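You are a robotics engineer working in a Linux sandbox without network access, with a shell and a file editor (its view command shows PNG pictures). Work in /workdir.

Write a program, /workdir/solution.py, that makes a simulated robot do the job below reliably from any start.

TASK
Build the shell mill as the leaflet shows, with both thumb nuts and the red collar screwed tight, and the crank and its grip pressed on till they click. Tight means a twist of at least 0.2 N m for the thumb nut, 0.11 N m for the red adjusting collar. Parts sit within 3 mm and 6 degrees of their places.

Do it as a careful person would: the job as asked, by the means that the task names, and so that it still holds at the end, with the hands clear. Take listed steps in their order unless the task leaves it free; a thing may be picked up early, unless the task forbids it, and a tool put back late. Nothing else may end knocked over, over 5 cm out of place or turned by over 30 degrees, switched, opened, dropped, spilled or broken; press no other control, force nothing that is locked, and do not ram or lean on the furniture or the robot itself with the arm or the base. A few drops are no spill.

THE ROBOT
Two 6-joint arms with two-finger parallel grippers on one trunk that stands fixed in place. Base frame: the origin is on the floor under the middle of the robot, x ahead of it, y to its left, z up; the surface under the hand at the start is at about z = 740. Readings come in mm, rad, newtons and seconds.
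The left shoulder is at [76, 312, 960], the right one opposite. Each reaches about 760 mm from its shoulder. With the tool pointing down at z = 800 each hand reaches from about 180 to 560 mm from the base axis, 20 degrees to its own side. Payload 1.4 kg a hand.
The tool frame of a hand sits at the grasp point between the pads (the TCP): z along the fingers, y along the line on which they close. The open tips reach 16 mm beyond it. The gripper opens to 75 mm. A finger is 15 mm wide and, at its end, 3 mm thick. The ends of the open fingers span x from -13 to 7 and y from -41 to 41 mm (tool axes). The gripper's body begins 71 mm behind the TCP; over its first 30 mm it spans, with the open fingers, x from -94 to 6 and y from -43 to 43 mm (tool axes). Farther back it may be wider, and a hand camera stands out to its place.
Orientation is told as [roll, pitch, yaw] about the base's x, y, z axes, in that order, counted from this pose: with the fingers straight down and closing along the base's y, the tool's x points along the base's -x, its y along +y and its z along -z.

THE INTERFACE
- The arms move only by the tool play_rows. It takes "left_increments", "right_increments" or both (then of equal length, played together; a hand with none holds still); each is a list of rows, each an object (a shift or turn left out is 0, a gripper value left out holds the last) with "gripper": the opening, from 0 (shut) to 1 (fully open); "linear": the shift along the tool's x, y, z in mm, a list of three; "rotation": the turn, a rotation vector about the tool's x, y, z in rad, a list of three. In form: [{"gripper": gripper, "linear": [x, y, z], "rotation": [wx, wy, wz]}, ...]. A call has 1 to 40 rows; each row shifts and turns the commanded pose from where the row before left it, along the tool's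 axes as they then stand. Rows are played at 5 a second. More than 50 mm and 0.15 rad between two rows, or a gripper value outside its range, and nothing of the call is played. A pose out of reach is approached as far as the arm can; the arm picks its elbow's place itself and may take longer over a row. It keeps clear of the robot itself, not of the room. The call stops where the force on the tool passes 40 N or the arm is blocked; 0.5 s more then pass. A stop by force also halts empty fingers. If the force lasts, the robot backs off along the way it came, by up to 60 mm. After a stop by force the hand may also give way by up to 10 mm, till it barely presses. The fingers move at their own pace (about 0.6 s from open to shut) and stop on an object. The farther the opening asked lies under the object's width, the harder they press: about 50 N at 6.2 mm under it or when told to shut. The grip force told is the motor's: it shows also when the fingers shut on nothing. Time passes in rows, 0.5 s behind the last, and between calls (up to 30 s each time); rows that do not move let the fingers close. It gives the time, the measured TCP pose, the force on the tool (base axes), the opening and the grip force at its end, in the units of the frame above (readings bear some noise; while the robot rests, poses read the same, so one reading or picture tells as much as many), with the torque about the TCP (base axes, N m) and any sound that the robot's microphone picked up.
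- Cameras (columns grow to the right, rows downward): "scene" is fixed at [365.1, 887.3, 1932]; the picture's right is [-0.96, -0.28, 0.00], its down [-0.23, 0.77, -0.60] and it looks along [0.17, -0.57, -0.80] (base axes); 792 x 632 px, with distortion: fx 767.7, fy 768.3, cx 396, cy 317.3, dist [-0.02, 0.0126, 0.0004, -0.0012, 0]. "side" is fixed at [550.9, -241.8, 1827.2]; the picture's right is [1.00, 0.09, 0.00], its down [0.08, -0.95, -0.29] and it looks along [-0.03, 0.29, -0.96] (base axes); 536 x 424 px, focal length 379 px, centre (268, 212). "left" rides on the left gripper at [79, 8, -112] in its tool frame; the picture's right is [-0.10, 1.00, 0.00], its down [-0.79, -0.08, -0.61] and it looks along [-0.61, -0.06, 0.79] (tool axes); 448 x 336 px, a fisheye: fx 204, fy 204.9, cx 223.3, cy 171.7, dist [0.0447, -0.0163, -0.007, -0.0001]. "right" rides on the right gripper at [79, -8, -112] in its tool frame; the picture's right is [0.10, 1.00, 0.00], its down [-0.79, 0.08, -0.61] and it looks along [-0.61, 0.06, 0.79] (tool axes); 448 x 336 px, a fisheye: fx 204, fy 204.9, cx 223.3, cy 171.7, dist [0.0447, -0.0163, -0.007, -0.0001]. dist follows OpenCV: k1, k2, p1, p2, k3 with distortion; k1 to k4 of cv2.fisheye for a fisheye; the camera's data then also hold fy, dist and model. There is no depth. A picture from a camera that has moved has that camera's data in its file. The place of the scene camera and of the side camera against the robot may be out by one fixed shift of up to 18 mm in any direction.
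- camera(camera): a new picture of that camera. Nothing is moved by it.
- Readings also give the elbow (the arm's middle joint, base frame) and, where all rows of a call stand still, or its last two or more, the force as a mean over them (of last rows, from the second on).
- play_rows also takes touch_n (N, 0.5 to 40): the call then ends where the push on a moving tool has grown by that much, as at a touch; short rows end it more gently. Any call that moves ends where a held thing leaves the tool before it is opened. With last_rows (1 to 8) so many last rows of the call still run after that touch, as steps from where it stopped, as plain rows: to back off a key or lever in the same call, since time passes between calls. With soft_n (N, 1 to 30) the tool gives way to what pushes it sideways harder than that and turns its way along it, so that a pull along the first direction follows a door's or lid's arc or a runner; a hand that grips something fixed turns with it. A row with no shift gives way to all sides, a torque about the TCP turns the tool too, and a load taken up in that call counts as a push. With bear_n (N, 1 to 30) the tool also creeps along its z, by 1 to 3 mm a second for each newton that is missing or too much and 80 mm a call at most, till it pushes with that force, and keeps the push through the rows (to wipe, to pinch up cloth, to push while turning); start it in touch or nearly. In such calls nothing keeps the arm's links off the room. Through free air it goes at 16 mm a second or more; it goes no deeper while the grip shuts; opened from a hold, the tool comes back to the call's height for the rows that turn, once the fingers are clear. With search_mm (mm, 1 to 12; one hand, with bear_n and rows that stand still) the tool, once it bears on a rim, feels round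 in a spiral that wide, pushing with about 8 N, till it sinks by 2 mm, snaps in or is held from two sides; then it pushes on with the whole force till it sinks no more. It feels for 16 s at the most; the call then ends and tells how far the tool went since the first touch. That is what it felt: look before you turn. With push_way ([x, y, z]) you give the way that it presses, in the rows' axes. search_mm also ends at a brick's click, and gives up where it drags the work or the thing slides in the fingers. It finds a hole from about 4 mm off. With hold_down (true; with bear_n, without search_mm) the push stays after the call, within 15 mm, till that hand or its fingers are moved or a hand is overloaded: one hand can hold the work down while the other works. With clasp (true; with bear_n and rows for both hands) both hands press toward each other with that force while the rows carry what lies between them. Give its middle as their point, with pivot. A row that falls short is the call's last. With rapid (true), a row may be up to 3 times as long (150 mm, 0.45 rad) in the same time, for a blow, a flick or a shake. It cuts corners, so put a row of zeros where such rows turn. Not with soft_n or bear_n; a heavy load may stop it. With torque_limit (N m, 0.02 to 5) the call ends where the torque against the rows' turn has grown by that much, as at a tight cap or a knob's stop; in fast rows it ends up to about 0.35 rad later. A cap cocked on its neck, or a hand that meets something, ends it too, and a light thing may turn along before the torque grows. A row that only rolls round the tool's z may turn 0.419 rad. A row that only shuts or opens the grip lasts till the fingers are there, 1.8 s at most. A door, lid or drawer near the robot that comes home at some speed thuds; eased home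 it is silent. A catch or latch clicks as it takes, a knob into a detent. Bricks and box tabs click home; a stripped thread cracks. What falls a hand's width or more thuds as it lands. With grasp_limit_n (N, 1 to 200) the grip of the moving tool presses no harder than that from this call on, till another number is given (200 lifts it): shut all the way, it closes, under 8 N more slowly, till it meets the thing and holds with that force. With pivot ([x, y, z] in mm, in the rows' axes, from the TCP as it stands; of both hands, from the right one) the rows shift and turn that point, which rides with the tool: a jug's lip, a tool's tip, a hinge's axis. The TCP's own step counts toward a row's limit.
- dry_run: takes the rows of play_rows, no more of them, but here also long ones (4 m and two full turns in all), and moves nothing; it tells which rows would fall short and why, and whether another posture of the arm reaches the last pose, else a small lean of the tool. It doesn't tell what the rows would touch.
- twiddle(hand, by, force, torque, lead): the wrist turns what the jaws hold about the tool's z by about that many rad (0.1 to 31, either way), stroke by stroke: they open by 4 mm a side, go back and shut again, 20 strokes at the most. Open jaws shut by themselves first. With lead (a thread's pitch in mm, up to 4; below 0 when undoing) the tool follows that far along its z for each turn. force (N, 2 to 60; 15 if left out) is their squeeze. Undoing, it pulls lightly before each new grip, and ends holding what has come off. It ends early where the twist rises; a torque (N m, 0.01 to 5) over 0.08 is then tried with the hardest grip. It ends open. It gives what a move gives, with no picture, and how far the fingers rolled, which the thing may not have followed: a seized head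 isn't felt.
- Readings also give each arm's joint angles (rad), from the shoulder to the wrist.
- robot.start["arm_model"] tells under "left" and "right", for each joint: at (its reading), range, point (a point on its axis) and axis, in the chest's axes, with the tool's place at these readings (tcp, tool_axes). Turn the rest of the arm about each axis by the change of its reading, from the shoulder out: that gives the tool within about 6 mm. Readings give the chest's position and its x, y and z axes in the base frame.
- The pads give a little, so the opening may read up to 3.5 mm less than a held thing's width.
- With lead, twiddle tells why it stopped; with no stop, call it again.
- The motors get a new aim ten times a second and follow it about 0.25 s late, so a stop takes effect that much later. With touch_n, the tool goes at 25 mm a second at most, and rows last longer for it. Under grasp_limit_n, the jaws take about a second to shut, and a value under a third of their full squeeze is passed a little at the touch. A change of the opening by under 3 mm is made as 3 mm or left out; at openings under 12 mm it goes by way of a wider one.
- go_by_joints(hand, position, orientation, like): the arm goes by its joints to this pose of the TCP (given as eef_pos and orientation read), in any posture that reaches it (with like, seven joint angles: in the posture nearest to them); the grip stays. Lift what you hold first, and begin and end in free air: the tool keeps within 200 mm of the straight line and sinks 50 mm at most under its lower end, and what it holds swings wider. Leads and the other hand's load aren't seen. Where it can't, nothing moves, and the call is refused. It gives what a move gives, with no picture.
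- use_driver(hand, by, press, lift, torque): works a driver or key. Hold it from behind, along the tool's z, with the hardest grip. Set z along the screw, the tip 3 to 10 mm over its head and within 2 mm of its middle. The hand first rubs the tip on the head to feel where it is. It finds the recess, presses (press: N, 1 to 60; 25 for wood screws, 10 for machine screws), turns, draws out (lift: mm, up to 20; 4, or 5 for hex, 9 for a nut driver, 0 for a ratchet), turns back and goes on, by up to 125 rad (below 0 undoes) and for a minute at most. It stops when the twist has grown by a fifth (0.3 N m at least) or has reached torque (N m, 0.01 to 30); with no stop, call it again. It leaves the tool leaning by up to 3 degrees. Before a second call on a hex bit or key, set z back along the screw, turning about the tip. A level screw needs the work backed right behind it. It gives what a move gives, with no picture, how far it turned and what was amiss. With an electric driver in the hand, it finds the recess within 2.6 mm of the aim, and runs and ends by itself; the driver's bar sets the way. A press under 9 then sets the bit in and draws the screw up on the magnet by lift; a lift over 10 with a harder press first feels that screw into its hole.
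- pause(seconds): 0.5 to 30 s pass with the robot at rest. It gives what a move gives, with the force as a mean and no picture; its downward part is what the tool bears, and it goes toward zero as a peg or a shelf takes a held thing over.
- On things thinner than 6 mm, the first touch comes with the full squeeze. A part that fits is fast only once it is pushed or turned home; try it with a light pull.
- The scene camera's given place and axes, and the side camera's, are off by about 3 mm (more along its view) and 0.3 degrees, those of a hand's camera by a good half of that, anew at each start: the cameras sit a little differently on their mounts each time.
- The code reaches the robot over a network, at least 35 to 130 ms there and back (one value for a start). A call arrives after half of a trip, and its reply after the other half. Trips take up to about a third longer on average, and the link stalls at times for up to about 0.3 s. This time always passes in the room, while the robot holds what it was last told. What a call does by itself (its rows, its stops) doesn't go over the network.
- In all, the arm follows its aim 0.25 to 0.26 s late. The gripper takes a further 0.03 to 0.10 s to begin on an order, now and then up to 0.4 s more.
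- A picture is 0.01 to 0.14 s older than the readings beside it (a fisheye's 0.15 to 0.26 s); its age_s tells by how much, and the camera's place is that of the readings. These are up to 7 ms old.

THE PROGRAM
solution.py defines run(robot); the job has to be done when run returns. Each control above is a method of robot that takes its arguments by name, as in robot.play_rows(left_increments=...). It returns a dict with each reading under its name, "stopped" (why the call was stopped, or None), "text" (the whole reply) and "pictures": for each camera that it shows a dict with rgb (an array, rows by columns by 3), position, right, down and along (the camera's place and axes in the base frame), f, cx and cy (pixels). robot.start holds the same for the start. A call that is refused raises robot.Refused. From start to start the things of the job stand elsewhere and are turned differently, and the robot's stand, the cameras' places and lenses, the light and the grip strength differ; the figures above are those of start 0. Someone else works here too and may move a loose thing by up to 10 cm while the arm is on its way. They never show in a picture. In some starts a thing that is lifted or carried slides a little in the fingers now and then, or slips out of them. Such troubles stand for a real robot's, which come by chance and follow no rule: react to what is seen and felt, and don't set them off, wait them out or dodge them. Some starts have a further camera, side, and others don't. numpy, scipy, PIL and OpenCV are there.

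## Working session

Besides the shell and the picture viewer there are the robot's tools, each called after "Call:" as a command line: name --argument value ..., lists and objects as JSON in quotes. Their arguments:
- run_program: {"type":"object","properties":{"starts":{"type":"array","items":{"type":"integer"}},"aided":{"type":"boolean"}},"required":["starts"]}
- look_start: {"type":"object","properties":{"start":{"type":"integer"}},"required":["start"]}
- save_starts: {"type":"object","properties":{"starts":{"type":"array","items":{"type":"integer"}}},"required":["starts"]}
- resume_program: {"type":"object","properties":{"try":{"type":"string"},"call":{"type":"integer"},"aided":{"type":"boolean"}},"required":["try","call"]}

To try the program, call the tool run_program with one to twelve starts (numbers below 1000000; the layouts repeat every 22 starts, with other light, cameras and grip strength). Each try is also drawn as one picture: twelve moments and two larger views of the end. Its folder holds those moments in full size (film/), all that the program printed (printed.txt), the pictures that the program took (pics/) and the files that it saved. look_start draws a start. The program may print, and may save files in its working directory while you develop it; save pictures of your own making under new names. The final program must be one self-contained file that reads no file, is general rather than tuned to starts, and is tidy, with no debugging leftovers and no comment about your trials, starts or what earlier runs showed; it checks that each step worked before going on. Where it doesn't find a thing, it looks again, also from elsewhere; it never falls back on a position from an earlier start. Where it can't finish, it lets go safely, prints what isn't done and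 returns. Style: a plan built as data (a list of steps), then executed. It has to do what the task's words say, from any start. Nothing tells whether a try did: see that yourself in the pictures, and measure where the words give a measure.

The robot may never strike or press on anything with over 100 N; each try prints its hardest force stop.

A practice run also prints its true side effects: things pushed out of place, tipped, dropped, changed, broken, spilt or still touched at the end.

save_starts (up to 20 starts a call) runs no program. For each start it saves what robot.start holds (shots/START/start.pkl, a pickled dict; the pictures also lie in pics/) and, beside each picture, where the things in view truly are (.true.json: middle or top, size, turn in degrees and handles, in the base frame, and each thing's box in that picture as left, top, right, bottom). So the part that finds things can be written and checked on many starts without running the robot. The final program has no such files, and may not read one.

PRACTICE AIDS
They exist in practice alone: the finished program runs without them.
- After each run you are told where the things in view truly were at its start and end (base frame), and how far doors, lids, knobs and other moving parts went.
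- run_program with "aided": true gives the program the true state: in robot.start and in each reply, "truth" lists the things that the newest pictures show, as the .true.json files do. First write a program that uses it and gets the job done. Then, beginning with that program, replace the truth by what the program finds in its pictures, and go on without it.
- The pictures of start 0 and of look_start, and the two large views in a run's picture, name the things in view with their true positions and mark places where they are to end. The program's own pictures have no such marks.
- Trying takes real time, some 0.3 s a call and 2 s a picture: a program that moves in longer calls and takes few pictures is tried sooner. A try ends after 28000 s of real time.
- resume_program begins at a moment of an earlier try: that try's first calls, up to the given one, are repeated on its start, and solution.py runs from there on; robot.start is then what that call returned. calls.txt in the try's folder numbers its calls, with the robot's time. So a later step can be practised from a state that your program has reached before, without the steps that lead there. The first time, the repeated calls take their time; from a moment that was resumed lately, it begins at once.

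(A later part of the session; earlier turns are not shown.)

View /workdir/runs/047_start2003/film.png

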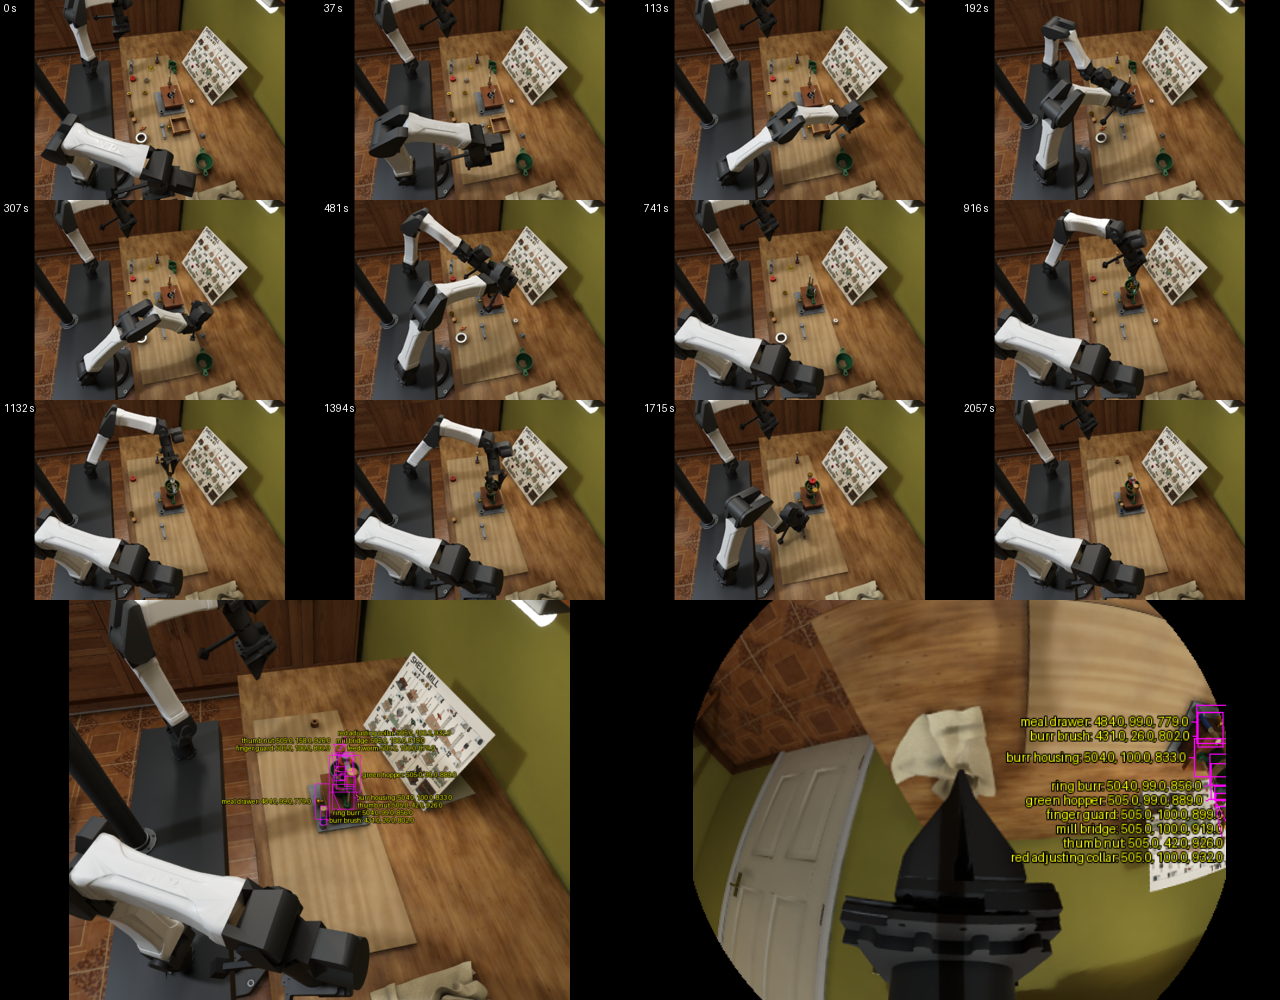

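Call:
run_program --starts '[2012,2013,2014,2015,2016,2017,2018,2019,2020,2021,2022,2023]'

```text
start 2012: the program ran to its end; ended at 2055 s after 1154 calls; force stops 0; side effects: none; picture: runs/048_start2012/film.png
truly, at the start (base frame, mm): meal drawer middle [500.0, -130.0, 771.0], turned -90.0 degrees; brass foot bush middle [376.0, -12.0, 759.0], turned 48.0 degrees; mill spindle middle [530.0, 195.0, 822.0], turned -90.0 degrees; orange sweeper middle [589.0, -135.0, 755.0], turned -100.0 degrees; cone burr middle [522.0, 506.0, 757.0], turned 34.0 degrees; feed worm middle [545.0, -301.0, 761.0], turned -77.0 degrees; burr housing middle [540.0, 310.0, 765.0], turned -90.0 degrees; ring burr middle [309.0, -242.0, 762.0], turned -167.0 degrees; green hopper middle [442.0, -326.0, 769.0], turned -98.0 degrees; finger guard middle [298.0, 380.0, 756.0], turned -23.0 degrees; mill bridge middle [455.0, 310.0, 759.0], turned -90.0 degrees; white top bush middle [338.0, 244.0, 760.0], turned -34.0 degrees; burr brush middle [490.0, 420.0, 794.0], turned -90.0 degrees; thumb nut middle [632.0, 45.0, 747.0], turned 125.0 degrees; thumb nut middle [262.0, 19.0, 751.0], turned -107.0 degrees; red adjusting collar middle [381.0, 460.0, 760.0], turned 76.0 degrees
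truly, at the end (base frame, mm): meal drawer middle [484.0, 49.0, 779.0], turned -90.0 degrees; brass foot bush middle [505.0, 50.0, 817.0], turned 25.0 degrees; orange sweeper middle [505.0, 50.0, 837.0], turned -87.0 degrees; cone burr middle [505.0, 49.0, 855.0], turned -80.0 degrees; feed worm middle [505.0, 50.0, 879.0], turned -58.0 degrees; burr housing middle [505.0, 50.0, 833.0], turned -90.0 degrees; ring burr middle [506.0, 50.0, 856.0], turned -112.0 degrees; green hopper middle [506.0, 50.0, 889.0], turned -90.0 degrees; finger guard middle [505.0, 50.0, 899.0], turned -31.0 degrees; mill bridge middle [506.0, 50.0, 919.0], turned -90.0 degrees; white top bush middle [505.0, 50.0, 926.0], turned -60.0 degrees; burr brush middle [432.0, -24.0, 802.0], turned -100.0 degrees; thumb nut middle [505.0, -8.0, 926.0], turned 104.0 degrees; thumb nut middle [505.0, 108.0, 926.0], turned -49.0 degrees; red adjusting collar middle [506.0, 50.0, 932.0], turned 13.0 degrees; mill crank middle [505.0, 14.0, 956.0], turned -90.0 degrees
Setback: no grasp brings the left nut to its place
Setback: no grasp brings the left nut to its place
Setback: the mill has been moved
Setback: the mill has been moved
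The mill is built.

start 2013: the program ran to its end; ended at 2068 s after 1170 calls; force stops 0; side effects: none; picture: runs/048_start2013/film.png
truly, at the start (base frame, mm): meal drawer middle [536.0, -277.0, 771.0], turned -111.0 degrees; brass foot bush middle [601.0, 33.0, 750.0], turned -172.0 degrees; mill spindle middle [530.0, 45.0, 822.0], turned -90.0 degrees; orange sweeper middle [334.0, -212.0, 755.0], turned -5.0 degrees; cone burr middle [262.0, 99.0, 758.0], turned 77.0 degrees; feed worm middle [299.0, -284.0, 761.0], turned -139.0 degrees; burr housing middle [572.0, 320.0, 765.0], turned 77.0 degrees; ring burr middle [273.0, -412.0, 762.0], turned 61.0 degrees; green hopper middle [499.0, -405.0, 769.0], turned 176.0 degrees; finger guard middle [389.0, 140.0, 756.0], turned -67.0 degrees; mill bridge middle [548.0, 135.0, 759.0], turned -137.0 degrees; white top bush middle [444.0, 71.0, 760.0], turned -87.0 degrees; burr brush middle [490.0, 270.0, 794.0], turned -90.0 degrees; thumb nut middle [293.0, 44.0, 756.0], turned 89.0 degrees; thumb nut middle [262.0, -134.0, 751.0], turned -113.0 degrees; red adjusting collar middle [344.0, 315.0, 760.0], turned 40.0 degrees
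truly, at the end (base frame, mm): meal drawer middle [484.0, -99.0, 779.0], turned -90.0 degrees; brass foot bush middle [505.0, -100.0, 817.0], turned -156.0 degrees; mill spindle middle [505.0, -101.0, 883.0], turned -88.0 degrees; orange sweeper middle [505.0, -100.0, 837.0], turned 89.0 degrees; cone burr middle [505.0, -101.0, 855.0], turned -10.0 degrees; feed worm middle [505.0, -101.0, 879.0], turned -102.0 degrees; burr housing middle [505.0, -100.0, 833.0], turned 90.0 degrees; ring burr middle [505.0, -100.0, 856.0], turned 31.0 degrees; green hopper middle [505.0, -101.0, 889.0], turned -90.0 degrees; finger guard middle [505.0, -101.0, 899.0], turned -90.0 degrees; mill bridge middle [505.0, -101.0, 919.0], turned -90.0 degrees; white top bush middle [505.0, -101.0, 926.0], turned -110.0 degrees; burr brush middle [433.0, -174.0, 802.0], turned -91.0 degrees; thumb nut middle [505.0, -42.0, 926.0], turned 80.0 degrees; thumb nut middle [505.0, -158.0, 926.0], turned 103.0 degrees; red adjusting collar middle [505.0, -101.0, 932.0], turned 47.0 degrees
The mill is built.

start 2014: the program ran to its end; ended at 1877 s after 1127 calls; force stops 0; side effects: none; picture: runs/048_start2014/film.png
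truly, at the start (base frame, mm): meal drawer middle [550.0, -180.0, 771.0], turned -90.0 degrees; brass foot bush middle [344.0, 84.0, 759.0], turned 153.0 degrees; mill spindle middle [580.0, 145.0, 822.0], turned -90.0 degrees; orange sweeper middle [657.0, -174.0, 749.0], turned -94.0 degrees; cone burr middle [454.0, 200.0, 761.0], turned 116.0 degrees; feed worm middle [508.0, -330.0, 761.0], turned 63.0 degrees; burr housing middle [590.0, 260.0, 765.0], turned -90.0 degrees; ring burr middle [349.0, -305.0, 762.0], turned -35.0 degrees; green hopper middle [628.0, -362.0, 769.0], turned -128.0 degrees; finger guard middle [363.0, 278.0, 756.0], turned -121.0 degrees; mill bridge middle [505.0, 260.0, 759.0], turned -90.0 degrees; white top bush middle [400.0, 89.0, 760.0], turned 176.0 degrees; burr brush middle [540.0, 370.0, 794.0], turned -90.0 degrees; thumb nut middle [375.0, 37.0, 756.0], turned 160.0 degrees; thumb nut middle [365.0, 190.0, 756.0], turned 66.0 degrees; red adjusting collar middle [422.0, 422.0, 760.0], turned -135.0 degrees
truly, at the end (base frame, mm): meal drawer middle [534.0, 0.0, 779.0], turned -90.0 degrees; brass foot bush middle [555.0, 0.0, 817.0], turned 100.0 degrees; mill spindle middle [556.0, 0.0, 883.0], turned -97.0 degrees; orange sweeper middle [555.0, 0.0, 837.0], turned -100.0 degrees; cone burr middle [556.0, 0.0, 855.0], turned 108.0 degrees; feed worm middle [556.0, 0.0, 879.0], turned 65.0 degrees; burr housing middle [555.0, 0.0, 833.0], turned -90.0 degrees; ring burr middle [556.0, 0.0, 856.0], turned 29.0 degrees; green hopper middle [555.0, 0.0, 889.0], turned -90.0 degrees; finger guard middle [556.0, -1.0, 899.0], turned -154.0 degrees; mill bridge middle [556.0, 0.0, 919.0], turned -90.0 degrees; white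 top bush middle [556.0, -1.0, 926.0], turned -173.0 degrees; burr brush middle [483.0, -74.0, 802.0], turned -90.0 degrees; thumb nut middle [556.0, 58.0, 926.0], turned 108.0 degrees; thumb nut middle [555.0, -58.0, 926.0], turned -14.0 degrees; red adjusting collar middle [556.0, 0.0, 932.0], turned 164.0 degrees
Setback: the left nut has been moved
The mill is built.

start 2015: the program ran to its end; ended at 2188 s after 1363 calls; force stops 0; side effects: none; picture: runs/048_start2015/film.png
truly, at the start (base frame, mm): meal drawer middle [630.0, -186.0, 771.0], turned 5.0 degrees; brass foot bush middle [651.0, 141.0, 750.0], turned 100.0 degrees; mill spindle middle [580.0, 145.0, 822.0], turned -90.0 degrees; orange sweeper middle [348.0, -377.0, 755.0], turned 100.0 degrees; cone burr middle [367.0, 264.0, 761.0], turned -12.0 degrees; feed worm middle [436.0, -435.0, 761.0], turned -15.0 degrees; burr housing middle [590.0, 260.0, 765.0], turned -90.0 degrees; ring burr middle [575.0, -311.0, 762.0], turned 178.0 degrees; green hopper middle [554.0, -451.0, 767.0], turned 5.0 degrees; finger guard middle [361.0, 374.0, 756.0], turned 150.0 degrees; mill bridge middle [505.0, 260.0, 759.0], turned -90.0 degrees; white top bush middle [438.0, 33.0, 760.0], turned 175.0 degrees; burr brush middle [540.0, 370.0, 794.0], turned -90.0 degrees; thumb nut middle [430.0, -30.0, 756.0], turned -46.0 degrees; thumb nut middle [311.0, 73.0, 749.0], turned -70.0 degrees; red adjusting collar middle [481.0, 386.0, 760.0], turned 162.0 degrees
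truly, at the end (base frame, mm): meal drawer middle [533.0, 0.0, 779.0], turned -91.0 degrees; mill spindle middle [555.0, -1.0, 884.0], turned -102.0 degrees; orange sweeper middle [555.0, 0.0, 837.0], turned 86.0 degrees; cone burr middle [555.0, -1.0, 855.0], turned -70.0 degrees; feed worm middle [555.0, -1.0, 879.0], turned -25.0 degrees; burr housing middle [554.0, -1.0, 833.0], turned -90.0 degrees; ring burr middle [555.0, 0.0, 856.0], turned 168.0 degrees; green hopper middle [555.0, -1.0, 889.0], turned 89.0 degrees; finger guard middle [555.0, -1.0, 899.0], turned 148.0 degrees; mill bridge middle [555.0, -1.0, 919.0], turned -91.0 degrees; white top bush middle [555.0, -1.0, 926.0], turned 179.0 degrees; burr brush middle [482.0, -75.0, 802.0], turned -91.0 degrees; thumb nut middle [555.0, 58.0, 926.0], turned 43.0 degrees; thumb nut middle [555.0, -58.0, 926.0], turned 167.0 degrees; red adjusting collar middle [555.0, -1.0, 932.0], turned 112.0 degrees; mill crank middle [554.0, -37.0, 955.0], turned -92.0 degrees
Setback: the drawer has slipped out of the jaws
Setback: the foot has been moved
Setback: the bridge sticks short of its place
The mill is built.

start 2016: the program ran to its end; ended at 1858 s after 1203 calls; force stops 0; side effects: none; picture: runs/048_start2016/film.png
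truly, at the start (base frame, mm): meal drawer middle [525.0, -233.0, 771.0], turned -112.0 degrees; brass foot bush middle [602.0, 82.0, 750.0], turned -152.0 degrees; mill spindle middle [530.0, 95.0, 822.0], turned -90.0 degrees; orange sweeper middle [290.0, -279.0, 755.0], turned -55.0 degrees; cone burr middle [455.0, 366.0, 761.0], turned 154.0 degrees; feed worm middle [334.0, -182.0, 761.0], turned 49.0 degrees; burr housing middle [560.0, 202.0, 765.0], turned -83.0 degrees; ring burr middle [376.0, -268.0, 762.0], turned 12.0 degrees; green hopper middle [497.0, -437.0, 769.0], turned -177.0 degrees; finger guard middle [332.0, 293.0, 756.0], turned 29.0 degrees; mill bridge middle [354.0, 209.0, 759.0], turned -176.0 degrees; white top bush middle [463.0, 105.0, 760.0], turned 3.0 degrees; burr brush middle [490.0, 320.0, 794.0], turned -90.0 degrees; thumb nut middle [327.0, 99.0, 756.0], turned -163.0 degrees; thumb nut middle [646.0, -105.0, 747.0], turned 140.0 degrees; red adjusting collar middle [554.0, 381.0, 760.0], turned -79.0 degrees
truly, at the end (base frame, mm): meal drawer middle [484.0, -49.0, 779.0], turned -90.0 degrees; brass foot bush middle [505.0, -50.0, 817.0], turned -51.0 degrees; mill spindle middle [505.0, -51.0, 883.0], turned -102.0 degrees; orange sweeper middle [505.0, -50.0, 837.0], turned 89.0 degrees; cone burr middle [505.0, -50.0, 855.0], turned 156.0 degrees; feed worm middle [505.0, -51.0, 879.0], turned 103.0 degrees; burr housing middle [506.0, -50.0, 833.0], turned -90.0 degrees; ring burr middle [506.0, -51.0, 856.0], turned 46.0 degrees; green hopper middle [505.0, -50.0, 889.0], turned -90.0 degrees; finger guard middle [505.0, -51.0, 899.0], turned 35.0 degrees; mill bridge middle [505.0, -51.0, 919.0], turned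 89.0 degrees; white top bush middle [505.0, -51.0, 926.0], turned -22.0 degrees; burr brush middle [433.0, -124.0, 802.0], turned -90.0 degrees; thumb nut middle [505.0, 8.0, 926.0], turned 90.0 degrees; thumb nut middle [505.0, -108.0, 926.0], turned 146.0 degrees; red adjusting collar middle [505.0, -51.0, 932.0], turned -101.0 degrees
Setback: right hand out of reach, approached as far as the arm can: row 2 (row 2: the arm would meet the robot's body; short by 3.0 mm and 0.017 rad)
The mill is built.

start 2017: the program ran to its end; ended at 2635 s after 1509 calls; force stops 0; side effects: none; picture: runs/048_start2017/film.png
truly, at the start (base frame, mm): meal drawer middle [550.0, -230.0, 771.0], turned -90.0 degrees; brass foot bush middle [395.0, -99.0, 759.0], turned 163.0 degrees; mill spindle middle [580.0, 95.0, 822.0], turned -90.0 degrees; orange sweeper middle [652.0, -301.0, 752.0], turned 6.0 degrees; cone burr middle [476.0, 389.0, 761.0], turned 26.0 degrees; feed worm middle [415.0, -180.0, 761.0], turned 138.0 degrees; burr housing middle [558.0, 209.0, 765.0], turned 83.0 degrees; ring burr middle [459.0, -391.0, 762.0], turned 4.0 degrees; green hopper middle [580.0, -499.0, 767.0], turned 169.0 degrees; finger guard middle [571.0, 374.0, 756.0], turned 94.0 degrees; mill bridge middle [356.0, 271.0, 759.0], turned 52.0 degrees; white top bush middle [305.0, -74.0, 751.0], turned -176.0 degrees; burr brush middle [540.0, 320.0, 794.0], turned -90.0 degrees; thumb nut middle [478.0, 88.0, 756.0], turned -142.0 degrees; thumb nut middle [330.0, 14.0, 756.0], turned 85.0 degrees; red adjusting collar middle [470.0, 255.0, 760.0], turned -13.0 degrees
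truly, at the end (base frame, mm): meal drawer middle [534.0, -50.0, 779.0], turned -90.0 degrees; brass foot bush middle [555.0, -50.0, 817.0], turned -139.0 degrees; orange sweeper middle [555.0, -50.0, 837.0], turned 91.0 degrees; cone burr middle [555.0, -50.0, 855.0], turned 11.0 degrees; feed worm middle [556.0, -51.0, 879.0], turned 129.0 degrees; burr housing middle [556.0, -50.0, 833.0], turned 90.0 degrees; ring burr middle [556.0, -50.0, 856.0], turned 13.0 degrees; green hopper middle [555.0, -50.0, 889.0], turned -90.0 degrees; finger guard middle [556.0, -51.0, 899.0], turned 87.0 degrees; mill bridge middle [556.0, -50.0, 919.0], turned 90.0 degrees; white top bush middle [556.0, -51.0, 926.0], turned -157.0 degrees; burr brush middle [482.0, -124.0, 802.0], turned -91.0 degrees; thumb nut middle [555.0, 8.0, 926.0], turned -176.0 degrees; thumb nut middle [555.0, -108.0, 926.0], turned -6.0 degrees; red adjusting collar middle [556.0, -50.0, 932.0], turned -49.0 degrees; mill crank middle [555.0, -87.0, 955.0], turned -91.0 degrees
Setback: the crank has slipped out of the jaws
Setback: the grip isn't where it seemed to be
Setback: the mill has been moved
Setback: the mill has been moved
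The mill is built.

start 2018: the program ran to its end; ended at 1920 s after 1162 calls; force stops 0; side effects: none; picture: runs/048_start2018/film.png
truly, at the start (base frame, mm): meal drawer middle [575.0, -224.0, 771.0], turned -4.0 degrees; brass foot bush middle [567.0, 89.0, 759.0], turned 43.0 degrees; mill spindle middle [530.0, 95.0, 822.0], turned -90.0 degrees; orange sweeper middle [301.0, -322.0, 755.0], turned 94.0 degrees; cone burr middle [460.0, 197.0, 761.0], turned -138.0 degrees; feed worm middle [437.0, -346.0, 761.0], turned -136.0 degrees; burr housing middle [540.0, 210.0, 765.0], turned -90.0 degrees; ring burr middle [305.0, -425.0, 762.0], turned -174.0 degrees; green hopper middle [544.0, -407.0, 769.0], turned 135.0 degrees; finger guard middle [329.0, 234.0, 756.0], turned 10.0 degrees; mill bridge middle [429.0, 386.0, 759.0], turned -18.0 degrees; white top bush middle [467.0, 95.0, 760.0], turned 59.0 degrees; burr brush middle [490.0, 320.0, 794.0], turned -90.0 degrees; thumb nut middle [368.0, 23.0, 756.0], turned 54.0 degrees; thumb nut middle [256.0, 10.0, 753.0], turned -86.0 degrees; red adjusting collar middle [571.0, 323.0, 760.0], turned 41.0 degrees
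truly, at the end (base frame, mm): meal drawer middle [484.0, -49.0, 779.0], turned -90.0 degrees; brass foot bush middle [505.0, -50.0, 817.0], turned -105.0 degrees; mill spindle middle [505.0, -51.0, 883.0], turned -98.0 degrees; orange sweeper middle [505.0, -50.0, 837.0], turned 91.0 degrees; cone burr middle [505.0, -50.0, 855.0], turned 161.0 degrees; feed worm middle [505.0, -51.0, 879.0], turned -113.0 degrees; burr housing middle [505.0, -50.0, 833.0], turned -90.0 degrees; ring burr middle [504.0, -50.0, 856.0], turned 161.0 degrees; green hopper middle [505.0, -51.0, 889.0], turned -90.0 degrees; finger guard middle [505.0, -51.0, 899.0], turned -33.0 degrees; mill bridge middle [505.0, -50.0, 919.0], turned -90.0 degrees; white top bush middle [505.0, -51.0, 926.0], turned 35.0 degrees; burr brush middle [432.0, -124.0, 802.0], turned -90.0 degrees; thumb nut middle [505.0, -108.0, 926.0], turned -43.0 degrees; thumb nut middle [505.0, 8.0, 926.0], turned 91.0 degrees; red adjusting collar middle [505.0, -50.0, 932.0], turned -67.0 degrees
Setback: the jaws didn't close on the cone as planned
The mill is built.

start 2019: the program ran to its end; ended at 1841 s after 1120 calls; force stops 0; side effects: none; picture: runs/048_start2019/film.png
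truly, at the start (base frame, mm): meal drawer middle [550.0, -280.0, 771.0], turned -90.0 degrees; brass foot bush middle [498.0, 16.0, 759.0], turned 163.0 degrees; mill spindle middle [580.0, 45.0, 822.0], turned -90.0 degrees; orange sweeper middle [460.0, -366.0, 755.0], turned 20.0 degrees; cone burr middle [355.0, 197.0, 761.0], turned 177.0 degrees; feed worm middle [522.0, -443.0, 761.0], turned -61.0 degrees; burr housing middle [370.0, 305.0, 765.0], turned 116.0 degrees; ring burr middle [344.0, -248.0, 762.0], turned 117.0 degrees; green hopper middle [367.0, -449.0, 769.0], turned -87.0 degrees; finger guard middle [617.0, 296.0, 756.0], turned -165.0 degrees; mill bridge middle [508.0, 349.0, 757.0], turned -141.0 degrees; white top bush middle [337.0, 9.0, 760.0], turned 90.0 degrees; burr brush middle [540.0, 270.0, 794.0], turned -90.0 degrees; thumb nut middle [311.0, 90.0, 751.0], turned -177.0 degrees; thumb nut middle [424.0, 48.0, 756.0], turned 99.0 degrees; red adjusting collar middle [427.0, 112.0, 760.0], turned 63.0 degrees
truly, at the end (base frame, mm): meal drawer middle [534.0, -101.0, 779.0], turned -90.0 degrees; brass foot bush middle [555.0, -100.0, 817.0], turned -157.0 degrees; mill spindle middle [555.0, -100.0, 883.0], turned -92.0 degrees; orange sweeper middle [555.0, -100.0, 837.0], turned 89.0 degrees; cone burr middle [555.0, -100.0, 855.0], turned 122.0 degrees; feed worm middle [555.0, -100.0, 879.0], turned -15.0 degrees; burr housing middle [555.0, -100.0, 833.0], turned 90.0 degrees; ring burr middle [555.0, -100.0, 856.0], turned 54.0 degrees; green hopper middle [555.0, -100.0, 889.0], turned 90.0 degrees; finger guard middle [555.0, -100.0, 899.0], turned -151.0 degrees; mill bridge middle [555.0, -100.0, 919.0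], turned 90.0 degrees; white top bush middle [555.0, -100.0, 926.0], turned 63.0 degrees; burr brush middle [482.0, -174.0, 802.0], turned -60.0 degrees; thumb nut middle [555.0, -158.0, 926.0], turned 22.0 degrees; thumb nut middle [555.0, -42.0, 926.0], turned 94.0 degrees; red adjusting collar middle [555.0, -100.0, 932.0], turned 56.0 degrees
Setback: the sweeper doesn't go on
The mill is built.

start 2020: the program ran to its end; ended at 2700 s after 1428 calls; force stops 0; side effects: none; picture: runs/048_start2020/film.png
truly, at the start (base frame, mm): meal drawer middle [589.0, -192.0, 771.0], turned 94.0 degrees; brass foot bush middle [301.0, 152.0, 750.0], turned -97.0 degrees; mill spindle middle [580.0, 145.0, 822.0], turned -90.0 degrees; orange sweeper middle [359.0, -268.0, 755.0], turned 17.0 degrees; cone burr middle [451.0, 434.0, 761.0], turned -151.0 degrees; feed worm middle [306.0, -263.0, 752.0], turned 173.0 degrees; burr housing middle [615.0, 333.0, 765.0], turned 110.0 degrees; ring burr middle [364.0, -398.0, 762.0], turned 156.0 degrees; green hopper middle [528.0, -406.0, 769.0], turned -66.0 degrees; finger guard middle [338.0, 245.0, 756.0], turned -108.0 degrees; mill bridge middle [505.0, 260.0, 759.0], turned -90.0 degrees; white top bush middle [668.0, 3.0, 751.0], turned 67.0 degrees; burr brush middle [540.0, 370.0, 794.0], turned -90.0 degrees; thumb nut middle [357.0, -37.0, 756.0], turned 111.0 degrees; thumb nut middle [410.0, -17.0, 756.0], turned -41.0 degrees; red adjusting collar middle [604.0, 208.0, 760.0], turned -88.0 degrees
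truly, at the end (base frame, mm): meal drawer middle [534.0, 0.0, 779.0], turned -90.0 degrees; brass foot bush middle [555.0, -1.0, 817.0], turned 67.0 degrees; mill spindle middle [555.0, -1.0, 883.0], turned -110.0 degrees; orange sweeper middle [555.0, 0.0, 837.0], turned 90.0 degrees; cone burr middle [555.0, -1.0, 855.0], turned -121.0 degrees; feed worm middle [555.0, -1.0, 879.0], turned 159.0 degrees; burr housing middle [554.0, 0.0, 833.0], turned 90.0 degrees; ring burr middle [555.0, 0.0, 856.0], turned 129.0 degrees; green hopper middle [555.0, 0.0, 889.0], turned -90.0 degrees; finger guard middle [555.0, 0.0, 899.0], turned -150.0 degrees; mill bridge middle [555.0, -1.0, 919.0], turned -90.0 degrees; white top bush middle [555.0, -1.0, 926.0], turned 85.0 degrees; burr brush middle [540.0, 370.0, 794.0], turned -90.0 degrees; thumb nut middle [555.0, 58.0, 926.0], turned 133.0 degrees; thumb nut middle [555.0, -58.0, 926.0], turned -140.0 degrees; red adjusting collar middle [555.0, -1.0, 932.0], turned -115.0 degrees
Setback: the crank has slipped out of the jaws
Setback: no grasp brings the crank to its place
Setback: no grasp brings the crank to its place
Setback: no grasp brings the crank to its place
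Setback: no grasp brings the crank to its place
Setback: no grasp brings the crank to its place
Setback: no grasp brings the crank to its place
Setback: no grasp brings the crank to its place
Setback: no grasp brings the crank to its place
Setback: no grasp brings the crank to its place
Setback: no grasp brings the crank to its place
Setback: no grasp brings the crank to its place
Not done: press (crank), lower (brush), press (grip)

start 2021: the program ran to its end; ended at 1881 s after 1192 calls; force stops 0; side effects: none; picture: runs/048_start2021/film.png
truly, at the start (base frame, mm): meal drawer middle [550.0, -180.0, 771.0], turned -90.0 degrees; brass foot bush middle [625.0, 151.0, 759.0], turned 38.0 degrees; mill spindle middle [580.0, 145.0, 822.0], turned -90.0 degrees; orange sweeper middle [448.0, -150.0, 755.0], turned 7.0 degrees; cone burr middle [308.0, 233.0, 757.0], turned -24.0 degrees; feed worm middle [355.0, -424.0, 761.0], turned 11.0 degrees; burr housing middle [622.0, 400.0, 765.0], turned 83.0 degrees; ring burr middle [337.0, -241.0, 762.0], turned 138.0 degrees; green hopper middle [593.0, -301.0, 769.0], turned -172.0 degrees; finger guard middle [358.0, 340.0, 756.0], turned 61.0 degrees; mill bridge middle [479.0, 253.0, 759.0], turned 0.0 degrees; white top bush middle [404.0, 45.0, 760.0], turned -60.0 degrees; burr brush middle [540.0, 370.0, 794.0], turned -90.0 degrees; thumb nut middle [349.0, 159.0, 756.0], turned -159.0 degrees; thumb nut middle [509.0, 130.0, 756.0], turned -101.0 degrees; red adjusting collar middle [409.0, 417.0, 760.0], turned -117.0 degrees
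truly, at the end (base frame, mm): meal drawer middle [534.0, 0.0, 779.0], turned -90.0 degrees; brass foot bush middle [555.0, 0.0, 817.0], turned 37.0 degrees; mill spindle middle [555.0, 0.0, 883.0], turned -101.0 degrees; orange sweeper middle [555.0, 0.0, 837.0], turned 90.0 degrees; cone burr middle [555.0, 0.0, 855.0], turned -157.0 degrees; feed worm middle [555.0, -1.0, 879.0], turned 19.0 degrees; burr housing middle [555.0, 0.0, 833.0], turned 90.0 degrees; ring burr middle [556.0, 0.0, 856.0], turned 175.0 degrees; green hopper middle [556.0, 0.0, 889.0], turned -90.0 degrees; finger guard middle [555.0, -1.0, 899.0], turned -28.0 degrees; mill bridge middle [555.0, 0.0, 919.0], turned -90.0 degrees; white top bush middle [555.0, -1.0, 926.0], turned -86.0 degrees; burr brush middle [483.0, -74.0, 802.0], turned -90.0 degrees; thumb nut middle [555.0, -58.0, 926.0], turned 91.0 degrees; thumb nut middle [555.0, 58.0, 926.0], turned -154.0 degrees; red adjusting collar middle [555.0, 0.0, 932.0], turned -179.0 degrees
The mill is built.

start 2022: the program ran to its end; ended at 1853 s after 1128 calls; force stops 0; side effects: none; picture: runs/048_start2022/film.png
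truly, at the start (base frame, mm): meal drawer middle [306.0, -372.0, 771.0], turned -3.0 degrees; brass foot bush middle [491.0, 202.0, 759.0], turned 28.0 degrees; mill spindle middle [530.0, 195.0, 822.0], turned -90.0 degrees; orange sweeper middle [286.0, -273.0, 755.0], turned -110.0 degrees; cone burr middle [310.0, 355.0, 761.0], turned -89.0 degrees; feed worm middle [554.0, -76.0, 761.0], turned -7.0 degrees; burr housing middle [540.0, 310.0, 765.0], turned -90.0 degrees; ring burr middle [361.0, -208.0, 762.0], turned 102.0 degrees; green hopper middle [495.0, -328.0, 769.0], turned -162.0 degrees; finger guard middle [541.0, 502.0, 754.0], turned -30.0 degrees; mill bridge middle [455.0, 310.0, 759.0], turned -90.0 degrees; white top bush middle [585.0, 208.0, 760.0], turned 100.0 degrees; burr brush middle [490.0, 420.0, 794.0], turned -90.0 degrees; thumb nut middle [367.0, 48.0, 756.0], turned 111.0 degrees; thumb nut middle [261.0, 25.0, 749.0], turned -30.0 degrees; red adjusting collar middle [354.0, 292.0, 760.0], turned 178.0 degrees
truly, at the end (base frame, mm): meal drawer middle [484.0, 50.0, 779.0], turned -90.0 degrees; brass foot bush middle [505.0, 50.0, 817.0], turned 36.0 degrees; mill spindle middle [506.0, 49.0, 883.0], turned -111.0 degrees; orange sweeper middle [505.0, 50.0, 837.0], turned -93.0 degrees; cone burr middle [505.0, 50.0, 855.0], turned -51.0 degrees; feed worm middle [505.0, 49.0, 879.0], turned -18.0 degrees; burr housing middle [505.0, 50.0, 833.0], turned -90.0 degrees; ring burr middle [505.0, 50.0, 856.0], turned 149.0 degrees; green hopper middle [506.0, 50.0, 889.0], turned -90.0 degrees; finger guard middle [505.0, 49.0, 899.0], turned -91.0 degrees; mill bridge middle [506.0, 49.0, 919.0], turned -90.0 degrees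; white top bush middle [506.0, 49.0, 926.0], turned 81.0 degrees; burr brush middle [432.0, -25.0, 802.0], turned -90.0 degrees; thumb nut middle [505.0, 108.0, 926.0], turned 128.0 degrees; thumb nut middle [505.0, -8.0, 926.0], turned -75.0 degrees; red adjusting collar middle [506.0, 49.0, 932.0], turned 126.0 degrees
The mill is built.

start 2023: the program ran to its end; ended at 2033 s after 1290 calls; force stops 0; side effects: none; picture: runs/048_start2023/film.png
truly, at the start (base frame, mm): meal drawer middle [616.0, -127.0, 771.0], turned 124.0 degrees; brass foot bush middle [655.0, 47.0, 750.0], turned -91.0 degrees; mill spindle middle [580.0, 195.0, 822.0], turned -90.0 degrees; orange sweeper middle [360.0, -115.0, 755.0], turned -40.0 degrees; cone burr middle [458.0, 248.0, 761.0], turned 92.0 degrees; feed worm middle [400.0, -318.0, 761.0], turned 156.0 degrees; burr housing middle [590.0, 310.0, 765.0], turned -90.0 degrees; ring burr middle [315.0, -262.0, 761.0], turned 51.0 degrees; green hopper middle [599.0, -338.0, 769.0], turned -142.0 degrees; finger guard middle [500.0, 358.0, 756.0], turned 103.0 degrees; mill bridge middle [466.0, 502.0, 757.0], turned 30.0 degrees; white top bush middle [423.0, -9.0, 760.0], turned 74.0 degrees; burr brush middle [540.0, 420.0, 794.0], turned -90.0 degrees; thumb nut middle [402.0, 141.0, 756.0], turned -84.0 degrees; thumb nut middle [326.0, 215.0, 756.0], turned 153.0 degrees; red adjusting collar middle [314.0, 297.0, 758.0], turned 87.0 degrees
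truly, at the end (base frame, mm): meal drawer middle [534.0, 49.0, 779.0], turned -90.0 degrees; brass foot bush middle [555.0, 50.0, 817.0], turned -16.0 degrees; mill spindle middle [555.0, 50.0, 883.0], turned -105.0 degrees; orange sweeper middle [555.0, 50.0, 837.0], turned -83.0 degrees; cone burr middle [555.0, 50.0, 855.0], turned 116.0 degrees; feed worm middle [555.0, 50.0, 879.0], turned 149.0 degrees; burr housing middle [555.0, 50.0, 833.0], turned -90.0 degrees; ring burr middle [556.0, 50.0, 856.0], turned 155.0 degrees; green hopper middle [556.0, 51.0, 889.0], turned -90.0 degrees; finger guard middle [555.0, 50.0, 899.0], turned 95.0 degrees; mill bridge middle [555.0, 50.0, 919.0], turned -90.0 degrees; white top bush middle [555.0, 50.0, 926.0], turned 67.0 degrees; burr brush middle [483.0, -24.0, 802.0], turned -90.0 degrees; thumb nut middle [555.0, 108.0, 926.0], turned -90.0 degrees; thumb nut middle [555.0, -8.0, 926.0], turned 75.0 degrees; red adjusting collar middle [555.0, 50.0, 932.0], turned 45.0 degrees
Setback: the drawer sticks short of its place
The mill is built.
```

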